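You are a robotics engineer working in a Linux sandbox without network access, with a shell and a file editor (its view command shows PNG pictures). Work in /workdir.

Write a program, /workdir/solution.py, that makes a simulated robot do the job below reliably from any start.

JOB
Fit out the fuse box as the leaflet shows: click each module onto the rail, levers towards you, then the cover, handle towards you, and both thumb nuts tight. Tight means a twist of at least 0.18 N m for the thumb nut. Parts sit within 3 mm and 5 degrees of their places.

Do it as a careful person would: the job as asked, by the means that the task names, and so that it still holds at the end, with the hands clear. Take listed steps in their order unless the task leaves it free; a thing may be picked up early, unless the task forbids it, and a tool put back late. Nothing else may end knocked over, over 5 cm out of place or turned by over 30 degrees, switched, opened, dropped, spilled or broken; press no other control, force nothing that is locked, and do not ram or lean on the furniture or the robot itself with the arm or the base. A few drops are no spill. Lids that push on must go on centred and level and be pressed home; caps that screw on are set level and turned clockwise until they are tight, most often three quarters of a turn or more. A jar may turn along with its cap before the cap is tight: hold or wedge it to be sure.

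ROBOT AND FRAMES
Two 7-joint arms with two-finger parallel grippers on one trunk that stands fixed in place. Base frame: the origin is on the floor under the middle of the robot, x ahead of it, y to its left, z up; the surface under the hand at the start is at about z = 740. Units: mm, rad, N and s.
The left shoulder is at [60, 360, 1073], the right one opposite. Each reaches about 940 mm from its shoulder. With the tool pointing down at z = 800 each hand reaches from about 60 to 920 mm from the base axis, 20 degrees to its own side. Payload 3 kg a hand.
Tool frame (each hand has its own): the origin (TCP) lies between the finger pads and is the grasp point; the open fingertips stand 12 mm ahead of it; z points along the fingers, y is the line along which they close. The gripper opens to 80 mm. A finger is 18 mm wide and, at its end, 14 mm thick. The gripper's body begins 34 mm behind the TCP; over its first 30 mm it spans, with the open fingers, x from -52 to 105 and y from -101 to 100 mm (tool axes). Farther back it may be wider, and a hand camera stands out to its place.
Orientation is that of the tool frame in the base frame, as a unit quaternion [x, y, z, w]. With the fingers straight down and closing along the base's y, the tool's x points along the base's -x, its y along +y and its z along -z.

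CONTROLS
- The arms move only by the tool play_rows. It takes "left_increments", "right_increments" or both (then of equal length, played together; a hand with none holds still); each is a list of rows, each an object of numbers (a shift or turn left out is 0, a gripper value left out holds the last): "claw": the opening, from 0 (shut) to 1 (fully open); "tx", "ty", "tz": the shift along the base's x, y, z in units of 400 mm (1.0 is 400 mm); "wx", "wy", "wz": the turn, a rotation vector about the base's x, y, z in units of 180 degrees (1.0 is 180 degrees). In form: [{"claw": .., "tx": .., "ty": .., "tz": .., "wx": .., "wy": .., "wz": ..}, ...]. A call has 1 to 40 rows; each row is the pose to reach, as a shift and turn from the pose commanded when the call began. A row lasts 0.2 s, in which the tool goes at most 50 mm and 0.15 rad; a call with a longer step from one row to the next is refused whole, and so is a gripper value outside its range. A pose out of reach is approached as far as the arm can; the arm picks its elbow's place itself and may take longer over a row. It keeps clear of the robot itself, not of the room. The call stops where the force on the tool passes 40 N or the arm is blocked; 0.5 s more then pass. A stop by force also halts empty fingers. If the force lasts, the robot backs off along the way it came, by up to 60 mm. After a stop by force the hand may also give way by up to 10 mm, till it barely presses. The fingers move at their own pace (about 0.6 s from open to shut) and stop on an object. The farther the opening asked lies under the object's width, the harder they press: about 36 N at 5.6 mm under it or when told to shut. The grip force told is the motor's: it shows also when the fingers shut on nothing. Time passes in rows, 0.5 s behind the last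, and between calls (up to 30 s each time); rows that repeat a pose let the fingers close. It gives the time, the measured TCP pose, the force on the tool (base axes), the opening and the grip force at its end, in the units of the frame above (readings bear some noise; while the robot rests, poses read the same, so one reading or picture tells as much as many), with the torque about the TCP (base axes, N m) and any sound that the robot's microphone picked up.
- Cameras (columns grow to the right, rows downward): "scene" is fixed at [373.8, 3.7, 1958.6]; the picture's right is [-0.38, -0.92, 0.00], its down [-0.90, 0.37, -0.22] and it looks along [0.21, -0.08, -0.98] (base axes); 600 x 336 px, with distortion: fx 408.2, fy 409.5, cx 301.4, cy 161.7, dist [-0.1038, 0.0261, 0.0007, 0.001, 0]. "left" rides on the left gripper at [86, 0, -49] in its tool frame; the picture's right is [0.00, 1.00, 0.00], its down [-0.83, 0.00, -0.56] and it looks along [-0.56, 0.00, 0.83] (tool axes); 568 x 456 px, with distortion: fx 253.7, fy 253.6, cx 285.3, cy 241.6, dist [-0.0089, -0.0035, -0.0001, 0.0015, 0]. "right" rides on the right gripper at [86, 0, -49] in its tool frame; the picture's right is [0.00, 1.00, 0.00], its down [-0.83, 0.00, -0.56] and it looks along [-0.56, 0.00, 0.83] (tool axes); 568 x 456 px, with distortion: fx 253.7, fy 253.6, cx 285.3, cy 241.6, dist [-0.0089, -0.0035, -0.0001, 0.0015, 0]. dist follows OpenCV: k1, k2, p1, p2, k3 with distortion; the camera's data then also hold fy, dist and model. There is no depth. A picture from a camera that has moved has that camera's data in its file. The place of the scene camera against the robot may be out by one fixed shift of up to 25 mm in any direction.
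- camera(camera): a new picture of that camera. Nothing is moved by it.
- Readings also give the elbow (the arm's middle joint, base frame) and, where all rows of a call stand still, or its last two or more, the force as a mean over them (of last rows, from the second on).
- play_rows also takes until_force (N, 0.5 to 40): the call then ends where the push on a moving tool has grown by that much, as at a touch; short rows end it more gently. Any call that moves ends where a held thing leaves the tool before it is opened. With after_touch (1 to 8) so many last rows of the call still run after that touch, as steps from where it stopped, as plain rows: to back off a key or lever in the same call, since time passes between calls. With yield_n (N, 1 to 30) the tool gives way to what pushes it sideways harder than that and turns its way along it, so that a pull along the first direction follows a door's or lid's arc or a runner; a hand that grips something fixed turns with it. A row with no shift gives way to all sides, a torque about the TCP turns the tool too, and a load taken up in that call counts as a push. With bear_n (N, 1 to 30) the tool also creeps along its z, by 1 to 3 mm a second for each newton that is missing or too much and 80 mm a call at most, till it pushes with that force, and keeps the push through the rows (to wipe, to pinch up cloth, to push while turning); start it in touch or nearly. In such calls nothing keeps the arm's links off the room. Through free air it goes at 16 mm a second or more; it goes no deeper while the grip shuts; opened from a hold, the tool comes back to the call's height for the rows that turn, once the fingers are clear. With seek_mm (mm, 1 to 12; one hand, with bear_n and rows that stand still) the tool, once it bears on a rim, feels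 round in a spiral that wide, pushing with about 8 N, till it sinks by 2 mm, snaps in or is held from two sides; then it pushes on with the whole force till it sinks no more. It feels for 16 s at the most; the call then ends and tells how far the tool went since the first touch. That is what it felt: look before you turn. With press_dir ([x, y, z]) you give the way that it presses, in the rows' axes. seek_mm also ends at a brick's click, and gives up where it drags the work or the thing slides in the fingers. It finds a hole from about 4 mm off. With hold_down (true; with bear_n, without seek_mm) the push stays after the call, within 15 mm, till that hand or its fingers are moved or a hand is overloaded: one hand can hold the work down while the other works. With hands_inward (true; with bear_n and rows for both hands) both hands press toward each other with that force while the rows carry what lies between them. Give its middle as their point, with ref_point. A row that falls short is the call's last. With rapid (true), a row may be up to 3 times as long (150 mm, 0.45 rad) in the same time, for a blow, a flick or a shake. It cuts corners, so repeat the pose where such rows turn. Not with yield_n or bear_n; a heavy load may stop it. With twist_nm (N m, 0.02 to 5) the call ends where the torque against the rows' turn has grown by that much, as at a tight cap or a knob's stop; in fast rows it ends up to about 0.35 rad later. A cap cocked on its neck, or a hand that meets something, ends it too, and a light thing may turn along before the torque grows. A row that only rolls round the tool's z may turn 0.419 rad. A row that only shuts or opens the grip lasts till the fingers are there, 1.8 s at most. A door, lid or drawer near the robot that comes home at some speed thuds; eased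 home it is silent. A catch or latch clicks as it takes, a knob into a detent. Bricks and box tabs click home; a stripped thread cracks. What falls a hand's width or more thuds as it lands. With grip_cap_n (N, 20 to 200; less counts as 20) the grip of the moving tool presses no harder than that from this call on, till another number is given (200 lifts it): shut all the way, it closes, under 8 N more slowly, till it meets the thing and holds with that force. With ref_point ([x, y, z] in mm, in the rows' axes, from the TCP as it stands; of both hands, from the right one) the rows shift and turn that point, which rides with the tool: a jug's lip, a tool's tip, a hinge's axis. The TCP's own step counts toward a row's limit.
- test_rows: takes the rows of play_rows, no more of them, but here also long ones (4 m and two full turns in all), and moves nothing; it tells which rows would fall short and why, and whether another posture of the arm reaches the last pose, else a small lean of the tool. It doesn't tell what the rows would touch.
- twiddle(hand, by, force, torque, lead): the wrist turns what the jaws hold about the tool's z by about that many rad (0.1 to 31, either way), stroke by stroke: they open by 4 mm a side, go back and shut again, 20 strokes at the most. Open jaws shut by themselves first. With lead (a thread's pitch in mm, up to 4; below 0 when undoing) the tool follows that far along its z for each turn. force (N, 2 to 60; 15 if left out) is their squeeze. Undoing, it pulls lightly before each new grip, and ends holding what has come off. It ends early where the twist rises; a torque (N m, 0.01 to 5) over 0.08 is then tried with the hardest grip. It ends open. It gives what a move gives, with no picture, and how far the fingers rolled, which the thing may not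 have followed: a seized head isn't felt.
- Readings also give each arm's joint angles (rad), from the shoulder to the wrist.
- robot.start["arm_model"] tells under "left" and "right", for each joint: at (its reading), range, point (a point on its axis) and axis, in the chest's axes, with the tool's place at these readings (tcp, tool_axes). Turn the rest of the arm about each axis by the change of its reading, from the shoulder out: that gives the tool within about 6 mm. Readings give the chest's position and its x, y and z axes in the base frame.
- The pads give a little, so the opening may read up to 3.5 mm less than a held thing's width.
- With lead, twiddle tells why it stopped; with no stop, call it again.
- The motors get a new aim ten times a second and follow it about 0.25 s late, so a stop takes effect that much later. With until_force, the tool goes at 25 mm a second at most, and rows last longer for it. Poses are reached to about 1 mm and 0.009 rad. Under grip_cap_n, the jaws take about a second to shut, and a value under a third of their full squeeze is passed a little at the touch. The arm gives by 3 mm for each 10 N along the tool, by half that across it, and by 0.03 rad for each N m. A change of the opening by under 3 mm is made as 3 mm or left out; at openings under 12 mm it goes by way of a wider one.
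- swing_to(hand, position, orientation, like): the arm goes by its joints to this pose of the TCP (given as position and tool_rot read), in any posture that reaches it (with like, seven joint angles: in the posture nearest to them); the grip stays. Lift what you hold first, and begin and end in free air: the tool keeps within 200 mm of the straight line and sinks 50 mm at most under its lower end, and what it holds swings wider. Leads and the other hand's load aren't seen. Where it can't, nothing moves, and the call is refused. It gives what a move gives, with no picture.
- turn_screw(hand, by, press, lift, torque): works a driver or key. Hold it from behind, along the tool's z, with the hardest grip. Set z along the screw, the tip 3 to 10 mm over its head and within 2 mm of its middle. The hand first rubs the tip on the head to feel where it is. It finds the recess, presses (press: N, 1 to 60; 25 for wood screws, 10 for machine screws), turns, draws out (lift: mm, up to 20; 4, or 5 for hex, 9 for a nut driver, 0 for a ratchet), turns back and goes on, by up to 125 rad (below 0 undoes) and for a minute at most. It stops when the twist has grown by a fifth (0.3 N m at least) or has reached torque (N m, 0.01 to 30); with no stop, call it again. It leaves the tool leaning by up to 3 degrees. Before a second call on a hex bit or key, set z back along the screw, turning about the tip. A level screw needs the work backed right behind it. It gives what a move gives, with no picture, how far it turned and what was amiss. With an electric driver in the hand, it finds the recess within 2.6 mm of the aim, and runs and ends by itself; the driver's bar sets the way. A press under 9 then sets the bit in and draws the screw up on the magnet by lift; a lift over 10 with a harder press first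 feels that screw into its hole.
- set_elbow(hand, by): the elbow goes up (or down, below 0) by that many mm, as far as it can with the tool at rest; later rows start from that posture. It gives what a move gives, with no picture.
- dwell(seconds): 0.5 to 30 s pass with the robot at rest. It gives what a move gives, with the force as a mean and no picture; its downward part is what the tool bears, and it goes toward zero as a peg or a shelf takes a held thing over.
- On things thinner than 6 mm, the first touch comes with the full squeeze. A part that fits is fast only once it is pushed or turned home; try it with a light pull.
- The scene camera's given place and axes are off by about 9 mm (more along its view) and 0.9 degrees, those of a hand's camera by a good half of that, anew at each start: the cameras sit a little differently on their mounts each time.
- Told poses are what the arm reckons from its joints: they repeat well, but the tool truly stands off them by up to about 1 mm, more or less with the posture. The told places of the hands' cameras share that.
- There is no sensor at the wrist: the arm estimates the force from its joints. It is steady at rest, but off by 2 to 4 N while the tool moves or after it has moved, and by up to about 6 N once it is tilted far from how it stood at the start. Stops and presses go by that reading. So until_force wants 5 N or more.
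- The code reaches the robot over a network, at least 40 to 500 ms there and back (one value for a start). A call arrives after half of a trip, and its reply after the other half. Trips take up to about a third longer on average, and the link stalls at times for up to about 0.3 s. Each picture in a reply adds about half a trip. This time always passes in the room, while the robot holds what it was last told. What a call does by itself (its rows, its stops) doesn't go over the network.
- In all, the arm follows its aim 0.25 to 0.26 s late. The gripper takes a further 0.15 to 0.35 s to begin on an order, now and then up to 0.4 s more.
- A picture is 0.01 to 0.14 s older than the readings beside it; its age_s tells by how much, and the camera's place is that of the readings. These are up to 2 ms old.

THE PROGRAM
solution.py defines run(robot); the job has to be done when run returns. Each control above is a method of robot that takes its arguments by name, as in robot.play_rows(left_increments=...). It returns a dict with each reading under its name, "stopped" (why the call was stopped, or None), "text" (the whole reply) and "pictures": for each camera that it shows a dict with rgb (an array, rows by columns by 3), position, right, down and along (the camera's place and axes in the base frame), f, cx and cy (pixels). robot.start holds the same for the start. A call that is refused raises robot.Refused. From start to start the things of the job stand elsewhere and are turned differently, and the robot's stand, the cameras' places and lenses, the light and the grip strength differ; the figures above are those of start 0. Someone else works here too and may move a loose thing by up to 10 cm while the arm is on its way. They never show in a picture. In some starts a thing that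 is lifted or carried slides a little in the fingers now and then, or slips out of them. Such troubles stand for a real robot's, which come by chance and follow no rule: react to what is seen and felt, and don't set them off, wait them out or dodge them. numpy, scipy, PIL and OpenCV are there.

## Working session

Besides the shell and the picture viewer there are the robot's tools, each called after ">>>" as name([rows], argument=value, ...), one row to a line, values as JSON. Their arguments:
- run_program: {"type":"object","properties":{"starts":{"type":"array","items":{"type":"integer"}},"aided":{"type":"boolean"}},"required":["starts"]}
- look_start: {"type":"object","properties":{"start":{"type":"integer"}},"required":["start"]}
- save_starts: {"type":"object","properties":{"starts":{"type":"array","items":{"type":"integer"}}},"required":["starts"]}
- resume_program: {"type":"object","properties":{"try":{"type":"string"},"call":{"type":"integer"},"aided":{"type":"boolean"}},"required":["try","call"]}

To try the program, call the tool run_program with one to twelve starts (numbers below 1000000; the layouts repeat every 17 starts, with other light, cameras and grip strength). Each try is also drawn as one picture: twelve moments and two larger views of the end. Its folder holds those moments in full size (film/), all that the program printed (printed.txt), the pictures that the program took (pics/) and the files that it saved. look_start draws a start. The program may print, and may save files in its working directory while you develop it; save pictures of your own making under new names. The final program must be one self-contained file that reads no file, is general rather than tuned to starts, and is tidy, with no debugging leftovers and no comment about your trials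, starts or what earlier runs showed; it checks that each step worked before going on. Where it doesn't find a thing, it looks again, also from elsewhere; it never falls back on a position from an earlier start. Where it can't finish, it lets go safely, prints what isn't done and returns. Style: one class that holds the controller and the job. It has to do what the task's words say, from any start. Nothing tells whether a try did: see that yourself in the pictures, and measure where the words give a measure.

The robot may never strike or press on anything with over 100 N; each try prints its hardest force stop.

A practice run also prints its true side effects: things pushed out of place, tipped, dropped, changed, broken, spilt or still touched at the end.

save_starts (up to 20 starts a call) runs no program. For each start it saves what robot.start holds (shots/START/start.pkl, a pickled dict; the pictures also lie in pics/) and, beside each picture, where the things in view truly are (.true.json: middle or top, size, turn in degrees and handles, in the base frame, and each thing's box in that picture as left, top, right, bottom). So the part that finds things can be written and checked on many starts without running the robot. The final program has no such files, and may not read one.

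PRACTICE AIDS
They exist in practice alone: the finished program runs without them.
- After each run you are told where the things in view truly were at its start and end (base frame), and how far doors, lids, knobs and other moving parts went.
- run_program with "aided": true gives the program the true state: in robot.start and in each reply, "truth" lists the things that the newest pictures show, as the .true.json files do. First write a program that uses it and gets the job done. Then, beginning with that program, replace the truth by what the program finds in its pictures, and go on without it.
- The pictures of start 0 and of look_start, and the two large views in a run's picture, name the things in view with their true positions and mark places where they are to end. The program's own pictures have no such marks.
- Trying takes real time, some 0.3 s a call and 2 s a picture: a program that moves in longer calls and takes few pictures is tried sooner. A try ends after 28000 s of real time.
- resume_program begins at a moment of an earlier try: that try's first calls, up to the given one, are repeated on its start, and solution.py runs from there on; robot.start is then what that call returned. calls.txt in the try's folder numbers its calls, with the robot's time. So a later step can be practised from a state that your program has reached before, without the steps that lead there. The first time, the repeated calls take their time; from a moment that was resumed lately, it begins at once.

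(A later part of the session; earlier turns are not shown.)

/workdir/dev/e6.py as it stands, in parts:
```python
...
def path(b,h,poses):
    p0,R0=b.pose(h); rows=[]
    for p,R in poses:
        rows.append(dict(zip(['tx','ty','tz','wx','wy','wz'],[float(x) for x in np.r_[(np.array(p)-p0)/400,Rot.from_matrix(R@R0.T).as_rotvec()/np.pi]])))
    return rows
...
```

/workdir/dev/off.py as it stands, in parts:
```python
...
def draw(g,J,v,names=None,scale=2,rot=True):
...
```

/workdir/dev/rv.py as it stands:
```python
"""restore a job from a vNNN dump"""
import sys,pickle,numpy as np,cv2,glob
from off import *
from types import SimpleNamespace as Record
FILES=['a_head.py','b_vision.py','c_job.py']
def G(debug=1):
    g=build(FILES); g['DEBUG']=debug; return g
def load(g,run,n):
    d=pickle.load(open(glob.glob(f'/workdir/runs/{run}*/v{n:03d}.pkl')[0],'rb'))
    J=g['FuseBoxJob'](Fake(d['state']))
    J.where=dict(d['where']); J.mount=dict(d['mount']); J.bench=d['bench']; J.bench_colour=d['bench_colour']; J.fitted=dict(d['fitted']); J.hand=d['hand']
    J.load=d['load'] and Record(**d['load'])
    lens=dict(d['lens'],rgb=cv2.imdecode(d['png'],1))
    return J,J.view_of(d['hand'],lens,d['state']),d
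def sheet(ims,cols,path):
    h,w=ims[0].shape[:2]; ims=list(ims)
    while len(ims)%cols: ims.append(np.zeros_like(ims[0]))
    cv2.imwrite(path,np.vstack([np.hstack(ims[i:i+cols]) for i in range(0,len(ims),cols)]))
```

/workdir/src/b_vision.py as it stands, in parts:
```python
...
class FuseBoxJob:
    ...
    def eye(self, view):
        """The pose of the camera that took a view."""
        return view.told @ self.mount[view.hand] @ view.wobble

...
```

View /tmp/o.png

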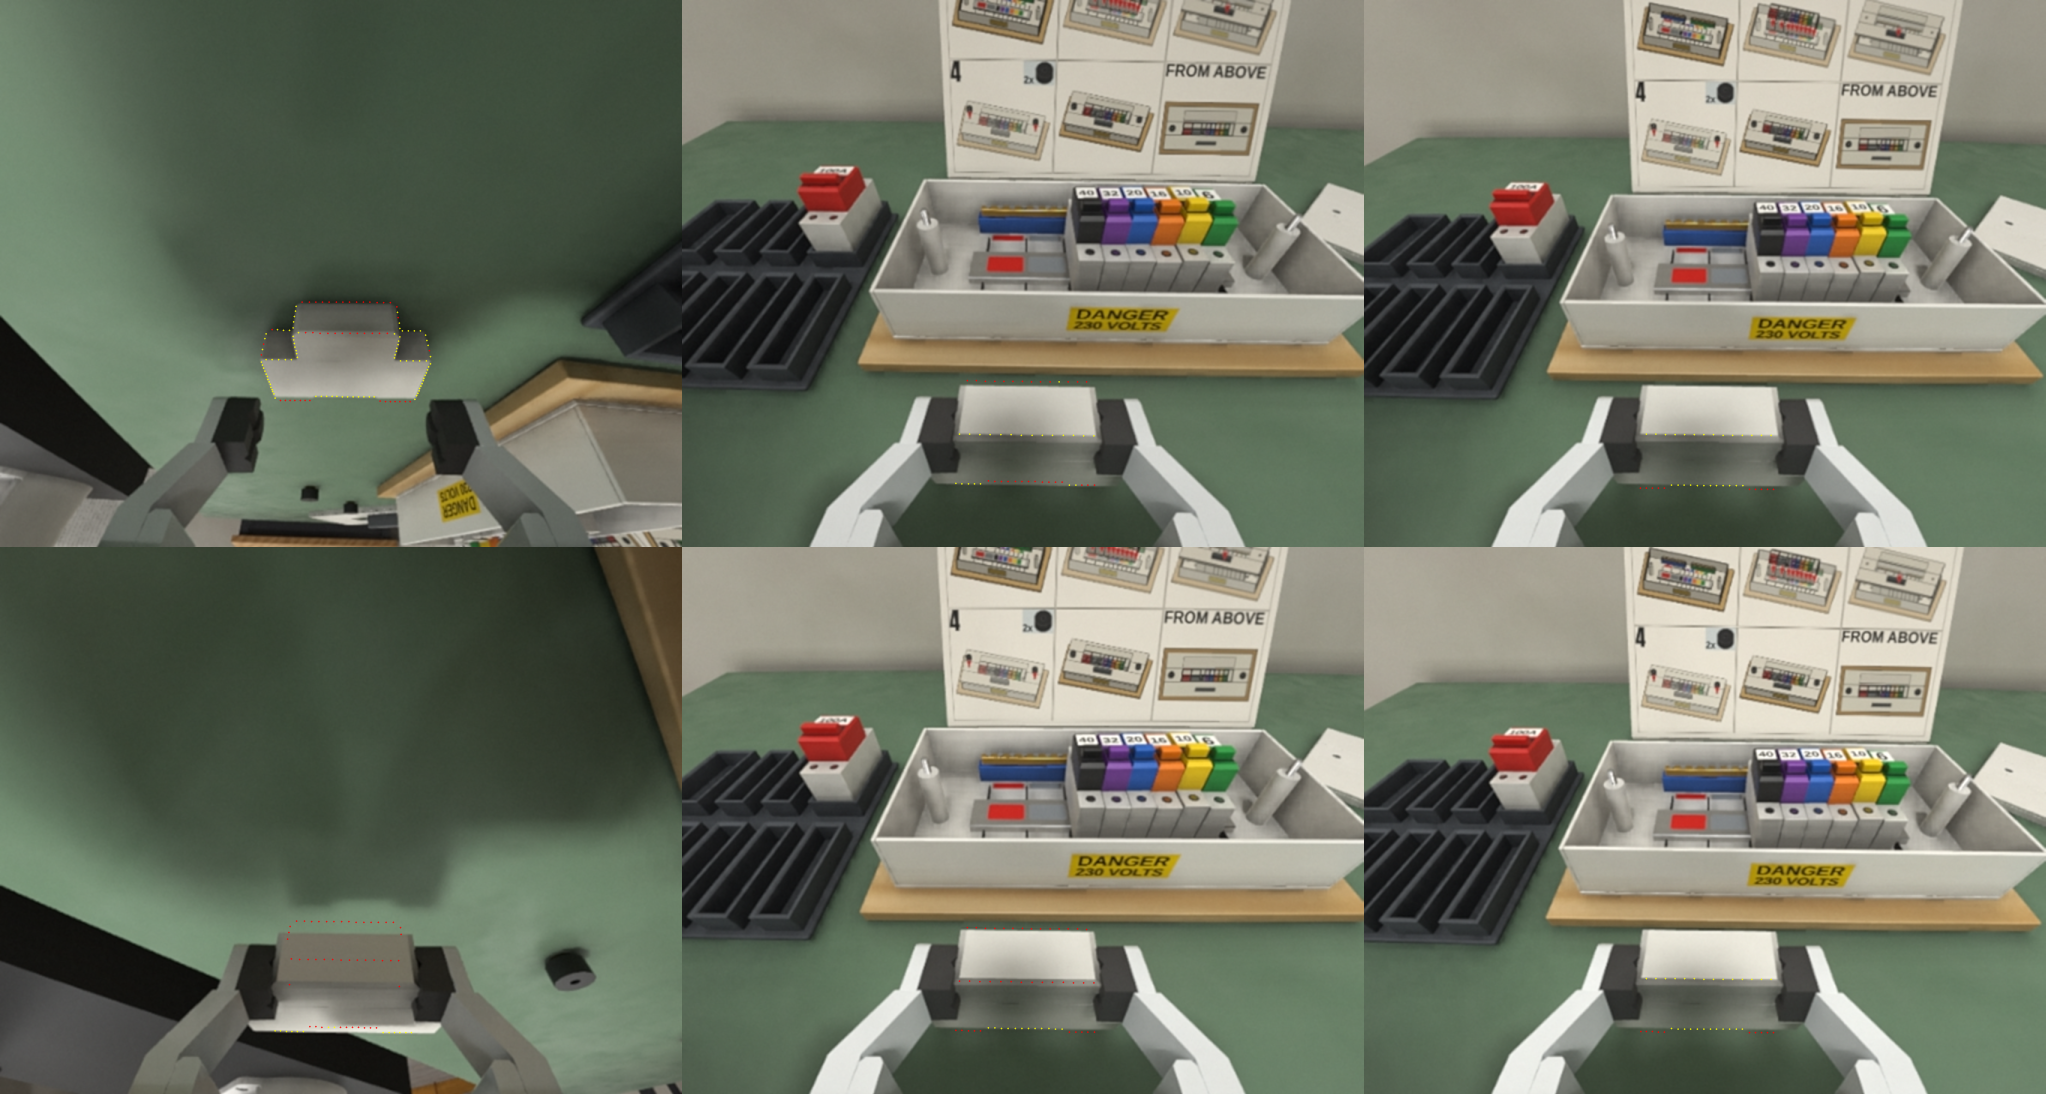

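```bash
cd /workdir && cat > /tmp/a.py <<'EOF'
import sys; sys.path.insert(0,'/workdir/dev')
from rv import *
g=G(); ims=[]
for n in range(15,49):
    J,v,d=load(g,'012',n)
    if not J.load: continue
    nm=J.load.name
    print(n,nm,[ (t['centre'],t.get('tilt'),t.get('yaw')) for t in d['truth'] if nm in t['name']], g['middle'](nm,J.where[nm]), round(g['slant'](J.where[nm][:3,2]),1), d['state']['left_grip_width'], d['state']['left_force'])
    if n in (38,39,40,46): 
        im=draw(g,J,v,[nm],scale=4,rot=False); ims.append(im[700:1750,600:1700])
sheet(ims,2,'/tmp/o.png')
EOF
export OMP_NUM_THREADS=1 OPENBLAS_NUM_THREADS=1; python3 /tmp/a.py
```

```text
17 black [([639.0, -45.0, 889.0], 1, -90.0)] [639.5  -46.03 886.8 ] 0.3 45.1 [-2.3, 1.0, -1.0]
18 black [([639.0, -45.0, 811.0], 2, -90.0)] [638.86 -46.12 810.61] 0.1 45.1 [0.1, -1.8, -2.1]
22 purple [([640.0, -66.0, 886.0], 0, -90.0)] [639.74 -66.5  886.99] 0.3 44.4 [1.0, -2.2, -2.9]
23 purple [([640.0, -65.0, 811.0], 1, -90.0)] [639.7  -66.54 810.82] 0.3 44.4 [-1.0, -1.3, -2.6]
27 blue [([640.0, -84.0, 887.0], 1, -91.0)] [639.69 -84.83 886.11] 0.4 45.1 [-0.8, -0.5, -1.8]
28 blue [([640.0, -83.0, 811.0], 1, -90.0)] [639.52 -83.97 810.48] 0.3 45.1 [-0.8, -3.3, -1.8]
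29 blue [([639.0, -85.0, 811.0], 3, -90.0)] [638.97 -85.66 810.33] 0.4 45.1 [-0.5, -0.7, -1.6]
33 orange [([639.0, -102.0, 889.0], 1, -90.0)] [ 639.36 -103.1   886.9 ] 0.2 45.1 [-0.7, 0.7, -3.2]
34 orange [([639.0, -102.0, 811.0], 2, -90.0)] [ 638.75 -103.23  809.74] 0.3 45.1 [-0.5, -0.1, 0.0]
38 yellow [([640.0, -122.0, 886.0], 0, -90.0)] [ 639.48 -122.17  886.  ] 0.1 44.4 [-0.7, 0.7, -2.8]
39 yellow [([639.0, -119.0, 811.0], 0, -90.0)] [ 639.61 -120.23  810.02] 0.2 44.4 [-0.3, -1.4, -0.4]
40 yellow [([639.0, -120.0, 811.0], 3, -90.0)] [ 639.05 -120.53  810.91] 0.2 44.4 [-0.4, -0.7, -1.9]
44 green [([639.0, -140.0, 887.0], 0, -90.0)] [ 639.26 -139.53  886.81] 0.2 44.4 [-1.1, -0.3, -1.6]
45 green [([639.0, -137.0, 888.0], 0, -90.0)] [ 639.09 -138.61  887.3 ] 0.1 44.4 [-1.9, -1.0, -3.3]
46 green [([639.0, -137.0, 811.0], 0, -90.0)] [ 639.1  -138.41  810.77] 0.1 44.4 [-0.1, -1.0, -1.8]
47 green [([640.0, -139.0, 812.0], 3, -90.0)] [ 639.04 -139.3   811.03] 0.4 44.4 [0.5, -0.8, -1.7]
```

View /tmp/o.png

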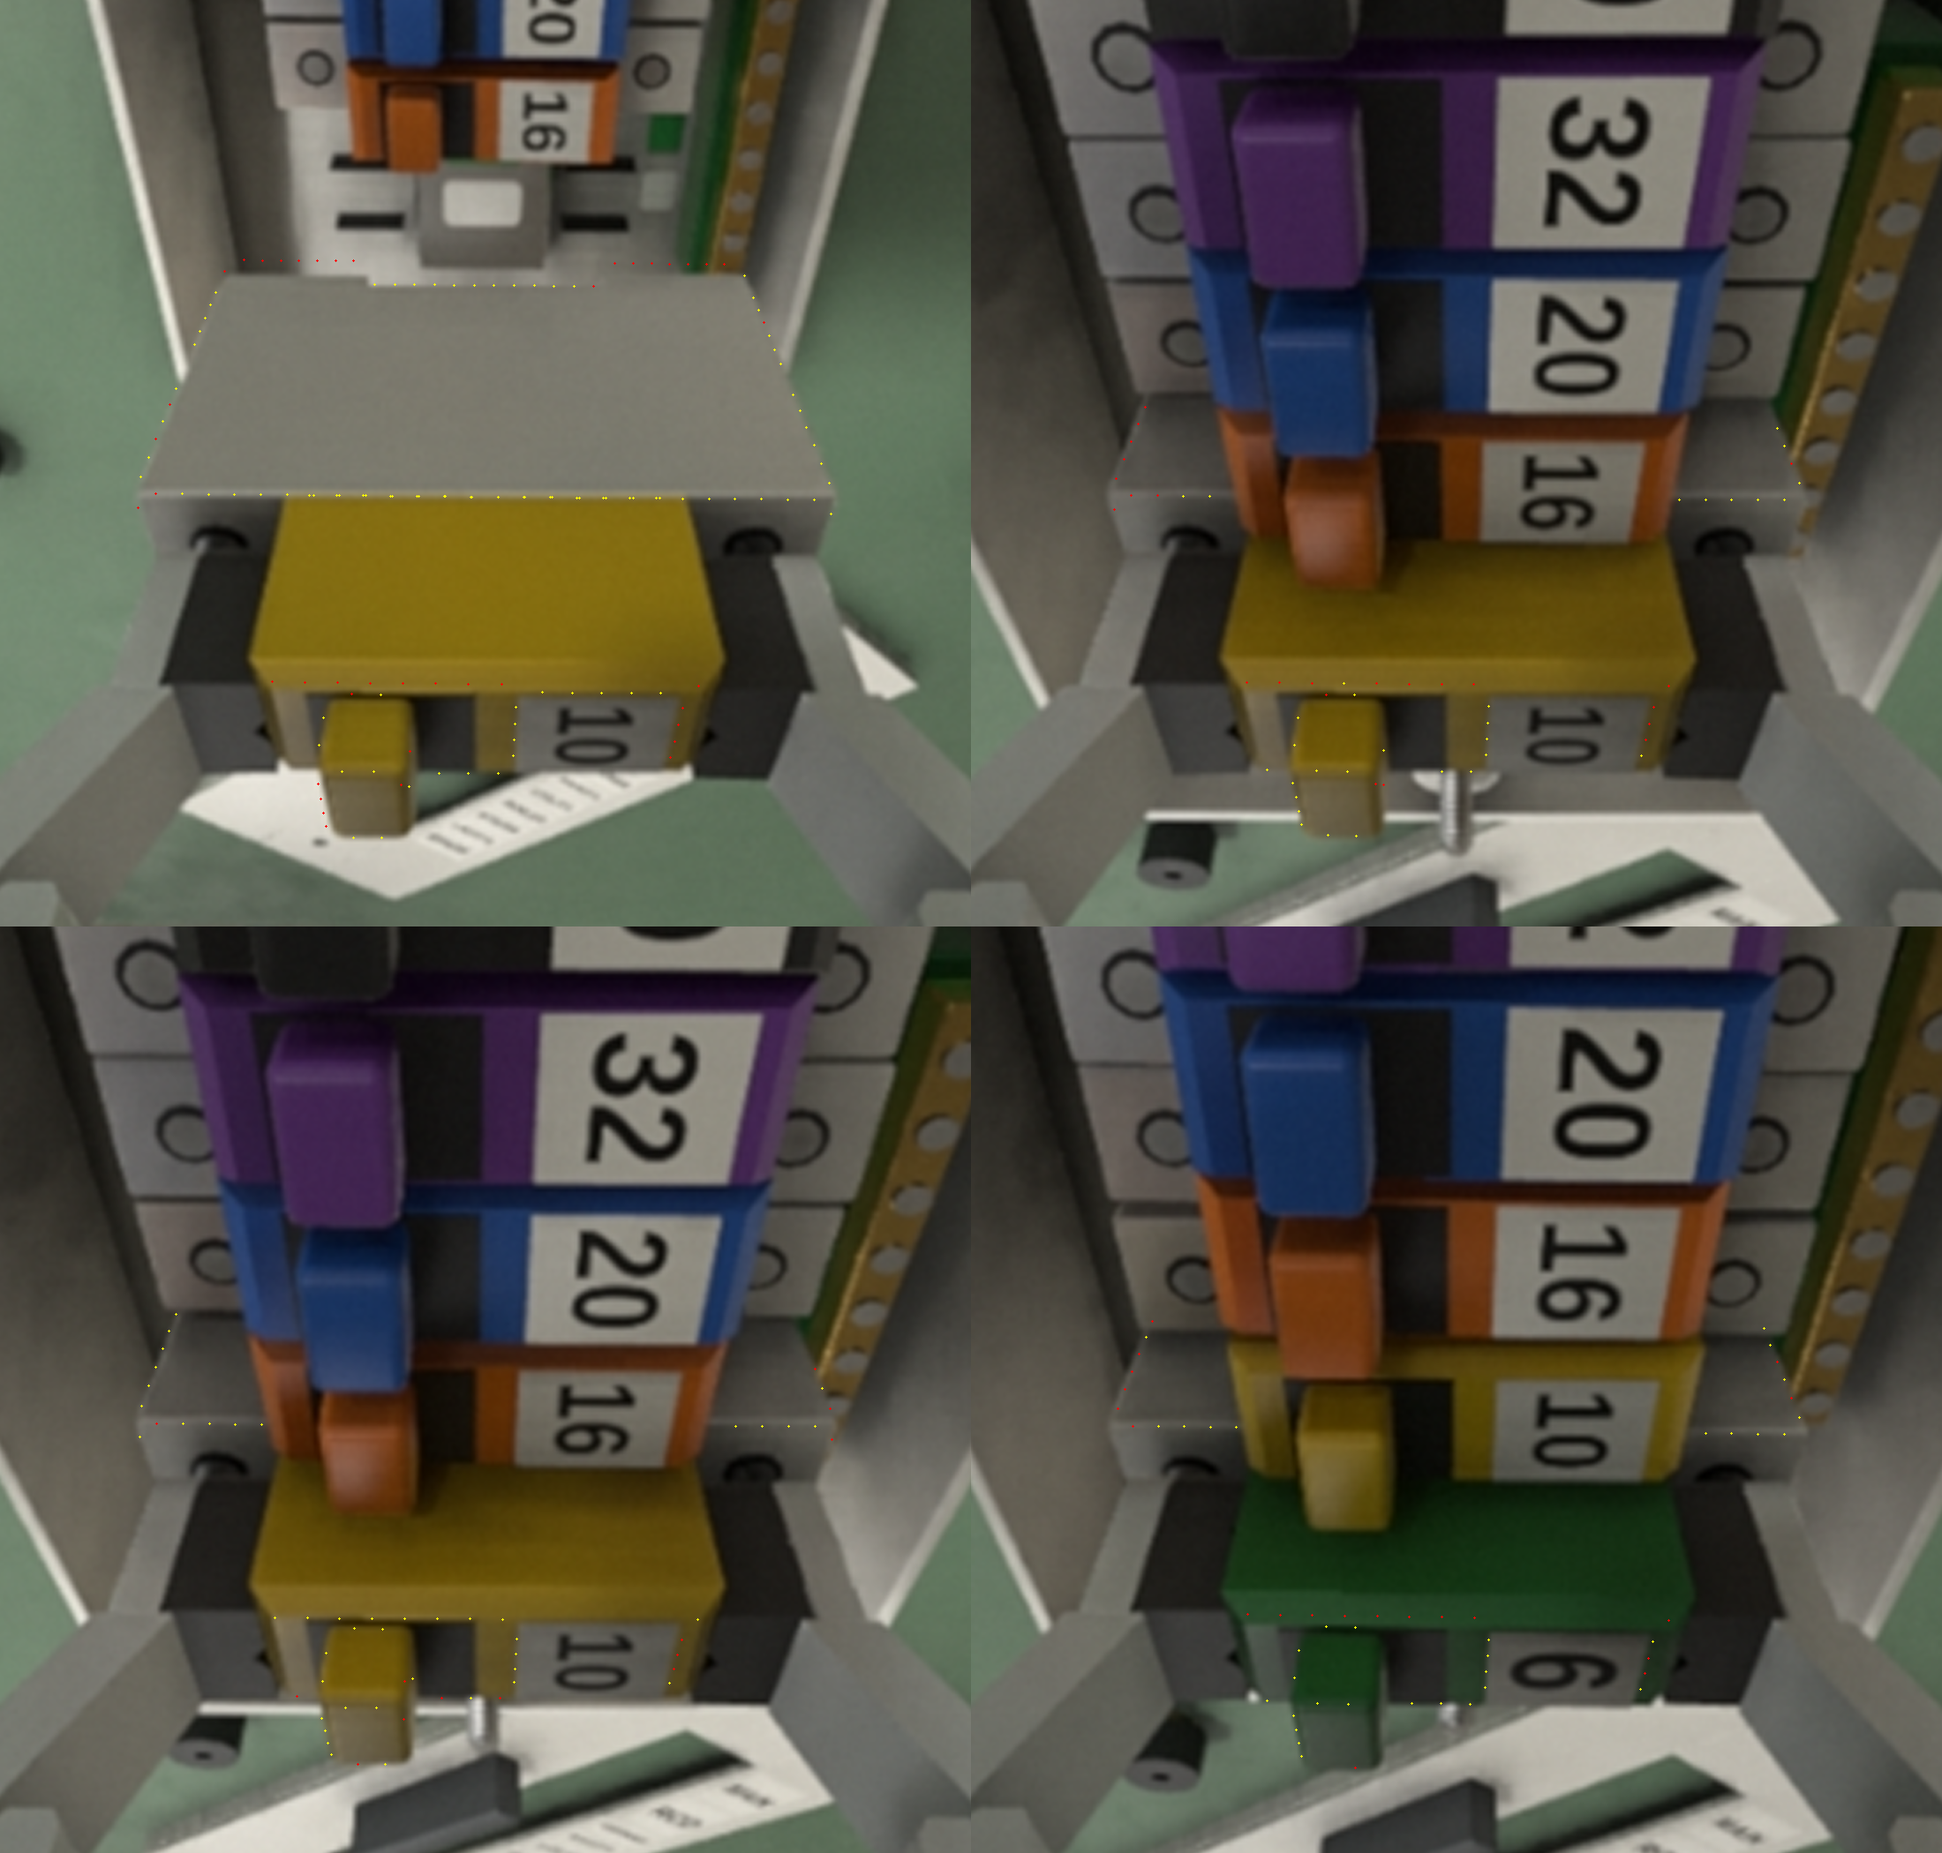

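```bash
cd /workdir && awk '/== purple/,/== orange/' runs/012_start44/printed.txt | cut -c1-210
```

```text
== purple 121.2
  plan purple weighed 6 cpu 29
      0 left part [698. 229. 746.] [0. 0. 1.] grip [ 0. -3. 61.] w 45 lean 0 yaw -90 posture [566.  38. -33.] cost 0.21
      1 left part [639. -64. 759.] [-0. -0.  1.] grip [ 0. -3. 61.] w 45 lean 0 yaw -90 posture [633.  48.  -9.] cost 0.31
      > l [697.3 225.9 920. ] miss [ 1.  -0.7  0.3  0.   0.1  0.2] F [-0.3 -1.7  0.6] w 58.1 
  [v020] left [698.3 225.2 920.3] t 126.0 cpu 29
    found purple 0.95 0.23 [697.6 228.8 746.4] [ 0. -0.  1.] 0 of 1
      > l [697.6 225.9 852.4] miss [-0.5 -0.2 -0.5  0.1 -0.1 -0.2] F [-1.1 -0.7 -1. ] w 58.1 
  [v021] left [697.1 225.7 851.9] t 127.1 cpu 29
    found purple 0.91 0.24 [697.3 228.5 746.4] [0. 0. 1.] 0 of 1
      > l [697.2 225.5 842.4] miss [ 0.3  0.3  0.2 -0.1  0.3  0. ] F [-0.6 -1.3 -1.3] w 58.1 
      > l [697.2 225.5 842.4] miss [-0.7 -0.3 -0.   0.1 -0.2  0. ] F [-0.7 -1.2 -1.3] w 58.1 
      > l [697.2 225.5 842.4] miss [ 0.1  0.3  0.1 -0.2  0.2  0. ] F [-0.6 -1.  -1.1] w 58.1 
      > l [697.2 225.5 842.4] miss [ 0.6 -0.5  0.2  0.1 -0.2  0. ] F [-0.7 -0.9 -0.4] w 58.1 
      > l [697.2 225.5 807.4] miss [-0.  -0.1 -0.4 -0.1  0.3  0. ] F [-0.5 -0.3 -1.9] w 58.1 {'until_force': 8}
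      > l [697.2 225.5 807.4] miss [-0.4  0.4  0.6  0.1 -0.2  0. ] F [-0.3 -1.  -2.2] w 58.1 
      > l [697.2 225.5 807.4] miss [ 0.4 -0.6 -0.5  0.1 -0.2  0. ] F [-1.4 -0.2 -2. ] w 58.1 
      > l [697.2 225.5 807.4] miss [-0.1  0.2 -0.5 -0.1  0.3  0. ] F [-0.5  0.9 -1.6] w 58.1 
      > l [697.2 225.5 807.4] miss [-0.1 -0.   0.6 -0.1  0.3  0. ] F [ 0.   1.2 -1.8] w 58.1 
      > l [697.1 225.5 808. ] miss [ 0.1  0.1  0.   0.2 -0.3 -0. ] F [ 0.5  0.8 -1.3] w 44.4 
      > l [697.2 225.6 838. ] miss [0.1 0.1 0.2 0.1 0.1 0. ] F [-1.  -0.9 -1. ] w 44.4 
      > l [697.3 225.7 920. ] miss [-0.7  0.1 -0.4  0.   0.   0. ] F [-0.1 -1.2 -3.9] w 44.4 
  plan purple weighed 2 cpu 30
      0 left part [697. 229. 859.] [0. 0. 1.] grip [ 0. -3. 61.] w 45 lean 0 yaw -90 posture [565.  49. -33.] cost 0.0
      1 left part [639. -64. 759.] [-0. -0.  1.] grip [ 0. -3. 61.] w 45 lean 0 yaw -90 posture [633.  48.  -9.] cost 0.31
      > l [639.3 -69.5 910. ] miss [ 0.4  0.1  0.5 -0.2 -0.1 -0. ] F [ 1.  -2.2 -2.9] w 44.4 
  [v022] left [639.7 -69.4 910.5] t 144.3 cpu 30
    grip purple [(0.91)] [-0.49  0.11  1.16  0.09  0.87  0.18]
    case 0.82 [639.44 -63.76 740.21] -0.08
      > l [639.2 -67.8 911.4] miss [-0.   0.2 -0.7 -0.   0.   0.3] F [ 1.1 -1.8 -3.2] w 44.4 
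      > l [639.2 -67.8 911.4] miss [ 0.2  0.2  0.5 -0.   0.  -0.3] F [ 0.7 -1.9 -3.7] w 44.4 
      > l [639.2 -67.8 911.4] miss [-0.7 -0.5 -0.1 -0.1  0.1 -0.3] F [ 1.2 -1.6 -3.9] w 44.4 
      > l [639.2 -67.8 911.4] miss [ 0.2  0.  -0.1 -0.1  0.1  0.2] F [ 0.8 -1.6 -3.3] w 44.4 
      > l [639.2 -67.8 835.4] miss [ 0.2 -0.4  0.1  0.2 -0.2  0.2] F [-1.  -1.3 -2.6] w 44.4 {'until_force': 8}
  [v023] left [639.4 -68.2 835.5] t 151.7 cpu 31
    grip purple [(0.85)] [ 2.07 -0.17 -0.22  0.06  2.04 -0.01]
    case 0.77 [639.13 -64.04 740.41] -0.06
      > l [639.  -68.  835.5] miss [ 0.6  0.5 -0.3  0.2  0.2 -0.3] F [-0.5 -2.  -2.3] w 44.4 
      > l [639.  -68.  835.5] miss [-0.3 -0.5  0.2 -0.2 -0.1  0.3] F [-0.6 -1.7 -3.1] w 44.4 
      > l [639.  -68.  835.5] miss [-0.3 -0.3 -0.3  0.2  0.2 -0.2] F [-0.7 -1.2 -2.2] w 44.4 
      > l [639.  -68.  835.5] miss [ 0.6  0.4  0.7 -0.2  0.1 -0.2] F [-1.2 -2.1 -1. ] w 44.4 
      > l [639.  -65.5 830.5] miss [-0.6  0.5 -0.1  0.  -0.5  0.2] F [-0.5 -1.7 -1.6] w 44.4 
      > l [639.  -65.5 830.5] miss [-0.  -0.2 -0.6  0.2  0.2  0.2] F [-0.4 -0.7 -1.3] w 44.4 
      > l [639.  -65.5 830.5] miss [ 0.1 -0.1  0.8 -0.2 -0.  -0.1] F [-0.3  0.  -1.8] w 44.4 
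      > l [639.  -65.5 830.5] miss [ 0.1 -0.3 -0.6 -0.2 -0.  -0.1] F [-0.1 -0.7 -1.5] w 44.4 
      > l [639.  -65.5 827.4] miss [-0.3  0.3  0.9  0.1  0.2 -0.3] F [ 0.8 -2.5  0. ] w 44.4 
      > l [639.  -65.5 825.8] miss [-0.2  0.1  1.3  0.2 -0.1 -0.3] F [-1.6 -1.   3.5] w 44.4 
      > l [639.  -65.5 824.6] miss [-0.  -0.   2.1  0.3 -0.  -0.3] F [-2.4 -0.3  6.6] w 44.4 
      > l [639.  -65.5 824.2] miss [ 0.4  0.6  2.2  0.   0.1 -0.1] F [-3.   0.7 10.3] w 44.4 
      > l [639.  -65.5 823.9] miss [ 0.7  0.5  0.8 -0.1  0.1 -0.1] F [-3.3  3.7 12.7] w 44.4 
      > l [639.  -65.5 822.2] miss [ 0.7 -0.   2.  -0.1 -0.1  0.1] F [-1.1  3.1 14.9] w 44.4 
      > l [639.  -65.5 821.7] miss [ 0.7 -0.4  2.5 -0.1 -0.1  0.1] F [-2.3  3.5 18.2] w 44.4 
      > l [639.  -65.5 821.7] miss [ 0.7 -1.2  2.2  0.1 -0.4  0.2] F [ 0.   3.5 21.2] w 44.4 
      > l [639.  -65.5 821.4] miss [ 0.6 -1.1  2.5 -0.1 -0.4  0.2] F [ 0.1  1.3 24.2] w 44.4 
      > l [639.  -65.5 821.4] miss [ 0.3 -1.2 -1.2 -0.3  0.1  0.2] F [ 1.6 -1.8 22.6] w 44.4  heard: snap
      > l [639.3 -66.7 830. ] miss [-0.1  0.3 -9.7 -0.4 -0.1  0. ] F [ 8.6 -5.1  5.7] w 44.4 
    pressed -1.29 rose 0.1
      > l [639.2 -66.4 820.3] miss [ 0.   0.   0.  -0.  -0.  -0.1] F [ 0.4 -0.6  0.6] w 58.5 
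      > l [639.1 -63.5 865.2] miss [-3.5  2.8 -5.7  0.6  0.7  0.3] F [-1.4 -0.4 -0.1] w 58.5 
  [v024] left [635.6 -60.7 859.5] t 172.2 cpu 31
    case 0.77 [639.54 -64.   739.96] -0.07
    seated purple 0.78 [-0.11 -1.58 -1.73  0.08  0.07 -0.1 ]
== blue 172.2
  plan blue weighed 12 cpu 32
      0 left part [582. 167. 747.] [ 0. -0.  1.] grip [ 0. -3. 61.] w 45 lean 0 yaw -90 posture [472.  27. -24.] cost 0.19
      1 left part [640. -82. 759.] [-0. -0.  1.] grip [ 0. -3. 61.] w 45 lean 0 yaw -90 posture [644.  50.  -8.] cost 0.31
      > l [581.3 164.  920. ] miss [-0.2 -0.5  0.1  0.2  0.   0. ] F [-1.  -2.  -0.9] w 58.5 
  [v025] left [581.1 163.5 920.1] t 176.7 cpu 33
    found blue 0.96 0.34 [581.6 166.5 745.6] [0. 0. 1.] 0 of 1
      > l [581.6 163.4 851.6] miss [-0.2  0.5 -0.  -0.2  0.   0.1] F [ 0.5 -0.7 -1.4] w 58.5 
  [v026] left [581.4 163.9 851.6] t 177.8 cpu 33
    found blue 0.82 0.32 [581.8 165.9 745.2] [0. 0. 1.] 0 of 1
      > l [581.5 162.8 841.2] miss [ 0.4  0.3 -0.3 -0.1  0.3  0.1] F [-1.3  1.1  0.1] w 58.5 
      > l [581.5 162.8 841.2] miss [ 0.1 -0.7  0.1  0.2 -0.2  0.1] F [-1.6 -0.6 -0.8] w 58.5 
      > l [581.5 162.8 841.2] miss [-0.2  0.1  0.3  0.1 -0.3  0.1] F [-1.7 -0.1 -0.4] w 58.5 
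      > l [581.5 162.8 841.2] miss [ 0.2 -0.4  0.1 -0.2  0.2 -0.4] F [-1.1  0.2 -0.2] w 58.5 
      > l [581.6 162.8 806.2] miss [-0.3  0.3 -0.1 -0.2  0.2  0.1] F [-0.6 -1.1 -0.6] w 58.5 {'until_force': 8}
      > l [581.6 162.8 806.2] miss [ 0.2  0.1 -0.1  0.1 -0.2  0.1] F [-0.4 -2.5 -0.8] w 58.5 
      > l [581.6 162.8 806.2] miss [ 0.5 -0.   0.3  0.1 -0.2  0.1] F [-0.4 -2.6 -0.7] w 58.5 
      > l [581.6 162.8 806.2] miss [-0.6 -0.5  0.1 -0.2  0.2  0.1] F [ 0.2 -2.2 -1.5] w 58.5 
      > l [581.6 162.8 806.2] miss [ 0.3 -0.2  0.1  0.1 -0.2  0.1] F [ 0.  -1.5 -1.4] w 58.5 
      > l [581.9 162.6 806.3] miss [-0.5  0.5  0.   0.   0.   0. ] F [ 0.2 -1.  -1.2] w 45.1 
      > l [581.4 163.1 836.3] miss [-0.1  0.4 -0.2  0.1 -0.1  0. ] F [ 1.4 -0.3 -3.1] w 45.1 
      > l [581.3 163.5 920. ] miss [-0.1  0.1  0.4 -0.1  0.1 -0. ] F [ 0.  -2.3 -1.4] w 45.1 
  plan blue weighed 2 cpu 33
      0 left part [582. 167. 859.] [0. 0. 1.] grip [ 0. -3. 61.] w 45 lean 0 yaw -90 posture [471.  41. -24.] cost 0.0
      1 left part [640. -82. 759.] [-0. -0.  1.] grip [ 0. -3. 61.] w 45 lean 0 yaw -90 posture [644.  50.  -8.] cost 0.31
      > l [639.5 -87.5 910. ] miss [ 0.3 -0.4 -0.4  0.2  0.3 -0.3] F [-0.8 -0.5 -1.8] w 45.1 
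  [v027] left [639.8 -87.9 909.6] t 194.8 cpu 33
    grip blue [(0.89)] [-0.03 -0.25 -0.59  0.43  0.28 -0.04]
    case 0.82 [639.22 -64.1  739.92] -0.04
      > l [639.  -87.3 909.3] miss [-0.1 -0.1 -0.2 -0.2 -0.2  0.2] F [ 0.7 -0.3 -3.1] w 45.1 
      > l [639.  -87.3 909.3] miss [ 0.2 -0.1 -0.2  0.2  0.   0.2] F [ 0.6  0.  -3.2] w 45.1 
      > l [639.  -87.3 909.3] miss [-0.4  0.6  0.3  0.2  0.  -0.2] F [ 0.2 -0.9 -2.7] w 45.1 
      > l [639.  -87.3 909.3] miss [ 0.1 -0.  -0.7 -0.4  0.1  0.2] F [-0.7 -1.  -1.3] w 45.1 
      > l [639.  -87.3 833.3] miss [ 0.2  0.7  0.1 -0.1 -0.3  0.1] F [-0.8 -3.3 -1.8] w 45.1 {'until_force': 8}
  [v028] left [639.2 -86.6 833.4] t 202.6 cpu 34
    grip blue [(0.82)] [ 2.76 -0.14 -0.16 -0.02  3.12  0.04]
    case 0.72 [638.9  -64.3  740.22] -0.04
      > l [638.9 -87.  833.7] miss [-0.2 -0.7  0.3  0.2 -0.  -0.4] F [-2.  -2.5 -2.2] w 45.1 
      > l [638.9 -87.  833.7] miss [ 0.1  0.5  0.1 -0.1  0.2  0. ] F [-0.6 -1.2 -2.5] w 45.1 
      > l [638.9 -87.  833.7] miss [ 0.1  0.6  0.1 -0.1  0.2  0. ] F [-0.4 -1.4 -2.3] w 45.1 
      > l [638.9 -87.  833.7] miss [-0.1 -0.9 -0.4  0.2 -0.3 -0. ] F [-0.5 -0.7 -1.6] w 45.1 
  [v029] left [638.8 -87.9 833.3] t 206.2 cpu 34
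    grip blue [(0.85)] [-0.09 -0.03 -0.04  0.06 -0.11  0.01]
    case 0.71 [639.27 -64.48 739.93] -0.04
      > l [639.2 -87.2 833.4] miss [ 0.1 -0.3 -0.2 -0.2  0.2  0. ] F [ 0.  -1.  -1.1] w 45.1 
      > l [639.2 -87.2 833.4] miss [ 0.   0.4 -0.2  0.1 -0.3 -0. ] F [-0.3 -0.3 -1.6] w 45.1 
      > l [639.2 -87.2 833.4] miss [-0.3  0.2 -0.3 -0.2  0.2  0. ] F [-0.3 -0.1 -1.7] w 45.1 
      > l [639.2 -87.2 833.4] miss [-0.1  0.2  1.1 -0.  -0.3 -0. ] F [-0.7 -0.4 -1.7] w 45.1 
      > l [639.2 -84.7 828.4] miss [ 0.2 -0.2  0.   0.   0.5  0. ] F [-1.5  0.5 -0.6] w 45.1 
      > l [639.2 -84.7 828.4] miss [-0.1 -0.4  0.2 -0.  -0.4 -0. ] F [-1.   0.6 -1. ] w 45.1 
      > l [639.2 -84.7 828.4] miss [-0.1 -0.3 -0.4  0.1  0.2 -0.1] F [-1.1 -0.6 -1.8] w 45.1 
      > l [639.2 -84.7 828.4] miss [ 0.6 -0.   0.4  0.1  0.2 -0.1] F [-1.3 -1.3 -2.4] w 45.1 
      > l [639.2 -84.7 826.3] miss [-0.1  0.6  0.  -0.  -0.4  0. ] F [-0.8 -1.6 -2.2] w 45.1 
      > l [639.2 -84.7 823.8] miss [-0.1  0.5  0.  -0.3 -0.   0. ] F [-0.9 -0.8 -2.5] w 45.1 
      > l [639.2 -84.7 821.3] miss [ 0.7 -0.   0.7  0.3  0.2  0. ] F [2.1 1.3 0.3] w 45.1 
      > l [639.2 -84.7 819.5] miss [0.6 0.1 2.5 0.1 0.1 0. ] F [0.9 2.2 3.9] w 45.1 
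      > l [639.2 -84.7 819.5] miss [ 0.4  0.1  2.4  0.1 -0.1  0. ] F [0.4 4.2 8.8] w 45.1 
      > l [639.2 -84.7 819.4] miss [ 0.3 -0.1  2.4  0.3 -0.3  0. ] F [-0.8  5.1 12.3] w 45.1 
      > l [639.2 -84.7 819.3] miss [ 0.   0.1  1.1  0.  -0.3  0. ] F [-1.7  5.7 13.9] w 45.1  heard: snap
      > l [639.2 -84.6 827.6] miss [ 0.   0.  -7.2  0.   0.   0. ] F [2.7 2.2 1.5] w 45.1 
    pressed 1.04 rose 0.0
      > l [639.2 -84.6 820.4] miss [0. 0. 0. 0. 0. 0.] F [-0.3 -0.1 -1.7] w 58.1 
      > l [638.6 -82.1 865.3] miss [-2.4 -1.  -2.8 -0.2  0.4 -0. ] F [ 1.4  0.6 -1.6] w 58.1 
  [v030] left [636.2 -83.1 862.5] t 223.7 cpu 34
    case 0.73 [639.24 -64.38 740.18] -0.03
    seated blue 0.78 [ 0.11 -0.28 -1.06 -0.44 -0.09 -0.5 ]
== orange 223.7
```

```bash
cd /workdir && grep -B5 -A3 "pressed" runs/012_start44/printed.txt | cut -c1-170 | grep -v "^--" | sed -n '1,60p'; python3 - <<'EOF'
import pickle
d=pickle.load(open('/workdir/runs/012_start44/v058.pkl','rb'))
for t in d['truth']: print({k:v for k,v in t.items() if k not in('box',)})
EOF
```

```text
      > l [639.1 -45.5 822.3] miss [ 0.2 -0.5  2.   0.4 -0.2 -0.1] F [-0.7 -0.1 11.5] w 45.1 
      > l [639.1 -45.5 821.8] miss [ 0.4 -0.1  1.2 -0.  -0.1 -0.1] F [ 0.3 -0.8 14.3] w 45.1 
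      > l [639.1 -45.5 820.5] miss [ 0.3 -0.2  1.9 -0.1 -0.  -0.1] F [-0.4 -0.5 17.4] w 45.1 
      > l [639.1 -45.5 819.9] miss [ 0.4 -0.6 -1.1 -0.1 -0.  -0.1] F [ 1.9 -2.6 15.7] w 45.1  heard: snap
      > l [639.5 -46.1 826.5] miss [-0.1  0.3 -7.7 -0.2 -0.1  0.1] F [ 6.6 -5.6  2.3] w 45.1 
    pressed -0.29 rose 0.0
      > l [639.4 -45.8 818.8] miss [ 0.   0.   0.1  0.  -0.  -0.2] F [ 0.8 -1.3 -0.3] w 58.1 
      > l [639.3 -45.2 863.9] miss [-2.8  1.6 -2.9  0.4  0.2  0.5] F [-1.8 -1.3 -1.1] w 58.1 
  [v019] left [636.5 -43.6 861. ] t 121.2 cpu 28
      > l [639.  -65.5 821.7] miss [ 0.7 -0.4  2.5 -0.1 -0.1  0.1] F [-2.3  3.5 18.2] w 44.4 
      > l [639.  -65.5 821.7] miss [ 0.7 -1.2  2.2  0.1 -0.4  0.2] F [ 0.   3.5 21.2] w 44.4 
      > l [639.  -65.5 821.4] miss [ 0.6 -1.1  2.5 -0.1 -0.4  0.2] F [ 0.1  1.3 24.2] w 44.4 
      > l [639.  -65.5 821.4] miss [ 0.3 -1.2 -1.2 -0.3  0.1  0.2] F [ 1.6 -1.8 22.6] w 44.4  heard: snap
      > l [639.3 -66.7 830. ] miss [-0.1  0.3 -9.7 -0.4 -0.1  0. ] F [ 8.6 -5.1  5.7] w 44.4 
    pressed -1.29 rose 0.1
      > l [639.2 -66.4 820.3] miss [ 0.   0.   0.  -0.  -0.  -0.1] F [ 0.4 -0.6  0.6] w 58.5 
      > l [639.1 -63.5 865.2] miss [-3.5  2.8 -5.7  0.6  0.7  0.3] F [-1.4 -0.4 -0.1] w 58.5 
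  [v024] left [635.6 -60.7 859.5] t 172.2 cpu 31
      > l [639.2 -84.7 819.5] miss [0.6 0.1 2.5 0.1 0.1 0. ] F [0.9 2.2 3.9] w 45.1 
      > l [639.2 -84.7 819.5] miss [ 0.4  0.1  2.4  0.1 -0.1  0. ] F [0.4 4.2 8.8] w 45.1 
      > l [639.2 -84.7 819.4] miss [ 0.3 -0.1  2.4  0.3 -0.3  0. ] F [-0.8  5.1 12.3] w 45.1 
      > l [639.2 -84.7 819.3] miss [ 0.   0.1  1.1  0.  -0.3  0. ] F [-1.7  5.7 13.9] w 45.1  heard: snap
      > l [639.2 -84.6 827.6] miss [ 0.   0.  -7.2  0.   0.   0. ] F [2.7 2.2 1.5] w 45.1 
    pressed 1.04 rose 0.0
      > l [639.2 -84.6 820.4] miss [0. 0. 0. 0. 0. 0.] F [-0.3 -0.1 -1.7] w 58.1 
      > l [638.6 -82.1 865.3] miss [-2.4 -1.  -2.8 -0.2  0.4 -0. ] F [ 1.4  0.6 -1.6] w 58.1 
  [v030] left [636.2 -83.1 862.5] t 223.7 cpu 34
      > l [ 638.9 -102.8  821.7] miss [ 0.2  0.4  1.3  0.1 -0.  -0. ] F [1.5 3.5 6.4] w 45.1 
      > l [ 638.9 -102.8  820.5] miss [ 0.4  0.2  1.9  0.2 -0.  -0. ] F [-0.4  5.7 10.5] w 45.1 
      > l [ 638.9 -102.8  819.9] miss [ 0.7 -0.3  1.4 -0.1  0.3 -0. ] F [ 0.3  4.7 12.2] w 45.1 
      > l [ 638.9 -102.8  818.8] miss [ 0.1 -0.6  0.2 -0.3 -0.4  0.1] F [ 2.8  3.2 12.4] w 45.1  heard: snap
      > l [ 639.  -103.4  825.7] miss [-0.1  0.1 -6.7 -0.2  0.  -0. ] F [6.3 0.3 2.5] w 45.1 
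    pressed 0.03 rose 0.0
      > l [ 638.9 -103.3  819. ] miss [ 0.   0.  -0.1  0.1 -0.1  0. ] F [-0.5 -0.2 -0.1] w 58.1 
      > l [ 638.3 -101.   863.8] miss [-3.  -1.4 -2.2 -0.3  0.5 -0. ] F [ 1.4  0.1 -1.6] w 58.1 
  [v035] left [ 635.3 -102.4  861.6] t 272.1 cpu 37
      > l [ 639.1 -119.9  822.3] miss [-0.6  0.7  0.8  0.3 -0.3 -0.2] F [-1.   3.2  1.8] w 44.4 
      > l [ 639.1 -119.9  820.6] miss [-0.4  0.6  2.4  0.2 -0.  -0.1] F [-4.1  6.2  6.6] w 44.4 
      > l [ 639.1 -119.9  820.5] miss [-0.1  0.2  2.3  0.3  0.2 -0.2] F [-5.1  7.  11.4] w 44.4 
      > l [ 639.1 -119.9  820.3] miss [ 0.4 -0.8  1.7 -0.3  0.2  0.1] F [-5.6  6.9 12.7] w 44.4 
      > l [ 639.5 -120.7  828.8] miss [-0.1  0.2 -6.8 -0.1 -0.1  0. ] F [-0.7  3.4  2.5] w 44.4 
    pressed 1.18 rose 0.0
      > l [ 639.4 -120.5  822. ] miss [ 0.   0.   0.   0.  -0.  -0.1] F [ 0.6  0.5 -0.4] w 57.4 
      > l [ 639.3 -117.1  866.9] miss [ 0.5 -1.  -1.2 -0.4 -0.2  0.6] F [ 0.  -1.6 -1.9] w 57.4 
  [v041] left [ 639.8 -118.1  865.7] t 318.7 cpu 40
      > l [ 638.9 -137.1  821.2] miss [ 0.7 -0.5  2.2 -0.2 -0.3  0. ] F [-2.4  6.5 21.7] w 44.7 
      > l [ 638.9 -137.1  820.9] miss [ 0.6 -0.4  1.9 -0.4 -0.5 -0. ] F [-0.9  4.4 22.9] w 44.7 
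      > l [ 638.9 -137.1  820.3] miss [ 0.9 -0.5  2.2 -0.4 -0.  -0.1] F [ 2.6  3.6 26. ] w 44.7 
      > l [ 638.9 -137.1  820. ] miss [ 0.3 -1.1 -0.2  0.  -0.2  0.1] F [ 1.8  3.  24.9] w 44.7  heard: snap
      > l [ 639.2 -138.2  830.3] miss [  0.    0.4 -10.4  -0.4   0.1  -0.2] F [10.1 -3.1  6.3] w 44.7 
    pressed -0.77 rose 0.1
      > l [ 639.2 -137.8  819.9] miss [-0.1  0.  -0.1  0.   0.   0. ] F [-0.7  0.1 -1.4] w 57.6 
      > l [ 638.9 -134.8  864.7] miss [-4.6  1.4 -7.6  0.6  0.9  0.5] F [-1.  -2.6 -2.1] w 57.6 
  [v048] left [ 634.3 -133.4  857.1] t 373.3 cpu 42
{'name': 'fuse box case', 'centre': [639.0, -64.0, 779.0], 'size': [360.0, 184.0, 79.0], 'yaw': -90.0, 'tilt': 0, 'foot_top_z': [740.0, 819.0]}
{'name': 'fuse box cover', 'centre': [657.0, -465.0, 755.0], 'size': [329.0, 153.0, 30.0], 'yaw': -136.0, 'tilt': 0, 'foot_top_z': [740.0, 770.0]}
{'name': 'red isolator', 'centre': [697.0, 176.0, 784.0], 'size': [35.0, 80.0, 75.0], 'yaw': -90.0, 'tilt': 0, 'foot_top_z': [746.0, 822.0]}
{'name': 'grey trip switch', 'centre': [521.0, 418.0, 758.0], 'size': [35.0, 80.0, 75.0], 'yaw': 57.0, 'tilt': 90, 'foot_top_z': [740.0, 775.0]}
{'name': 'black breaker', 'centre': [640.0, -45.0, 797.0], 'size': [17.0, 80.0, 75.0], 'yaw': -90.0, 'tilt': 1, 'foot_top_z': [759.0, 835.0]}
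{'name': 'purple breaker', 'centre': [639.0, -63.0, 797.0], 'size': [17.0, 80.0, 75.0], 'yaw': -90.0, 'tilt': 1, 'foot_top_z': [759.0, 835.0]}
{'name': 'blue breaker', 'centre': [639.0, -81.0, 798.0], 'size': [17.0, 80.0, 75.0], 'yaw': -90.0, 'tilt': 2, 'foot_top_z': [760.0, 836.0]}
{'name': 'orange breaker', 'centre': [639.0, -99.0, 797.0], 'size': [17.0, 80.0, 75.0], 'yaw': -90.0, 'tilt': 2, 'foot_top_z': [759.0, 835.0]}
{'name': 'yellow breaker', 'centre': [640.0, -117.0, 799.0], 'size': [17.0, 80.0, 75.0], 'yaw': -90.0, 'tilt': 1, 'foot_top_z': [761.0, 836.0]}
{'name': 'green breaker', 'centre': [639.0, -136.0, 797.0], 'size': [17.0, 80.0, 75.0], 'yaw': -90.0, 'tilt': 1, 'foot_top_z': [759.0, 835.0]}
{'name': 'blank module', 'centre': [479.0, 0.0, 823.0], 'size': [17.0, 80.0, 68.0], 'yaw': -180.0, 'tilt': 2, 'foot_top_z': [788.0, 857.0]}
{'name': 'thumb nut', 'centre': [542.0, -384.0, 748.0], 'size': [26.0, 26.0, 17.0], 'yaw': -125.0, 'tilt': 0, 'foot_top_z': [740.0, 757.0]}
{'name': 'thumb nut', 'centre': [457.0, -273.0, 748.0], 'size': [26.0, 26.0, 17.0], 'yaw': -132.0, 'tilt': 0, 'foot_top_z': [740.0, 757.0]}
{'name': 'breaker holder', 'centre': [639.0, 251.0, 752.0], 'size': [206.0, 216.0, 24.0], 'yaw': -90.0, 'tilt': 0, 'foot_top_z': [740.0, 764.0]}
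```

```bash
cd /workdir && cat > /tmp/a.py <<'EOF'
import sys; sys.path.insert(0,'/workdir/dev')
from rv import *
g=G(); ims=[]
for n,nm in ((61,'red'),(62,'red'),(43,'green'),(64,'red')):
    J,v,d=load(g,'012',n)
    im=cv2.resize(np.asarray(v.lens['rgb'])[:,:,::-1].copy(),None,fx=5,fy=5,interpolation=cv2.INTER_CUBIC)
    c=g['project'](v.lens,g['carry'](np.linalg.inv(J.eye(v))@J.where[nm],np.array([[0,0,52.]])))[0]*5
    x,y=int(c[0]),min(int(c[1]),2280-450)
    ims.append((255*(im[y-450:y+450,x-500:x+500]/255.)**.7).astype(np.uint8))
sheet(ims,2,'/tmp/o.png')
EOF
export OMP_NUM_THREADS=1 OPENBLAS_NUM_THREADS=1; python3 /tmp/a.py
```

```text
(no output)
```

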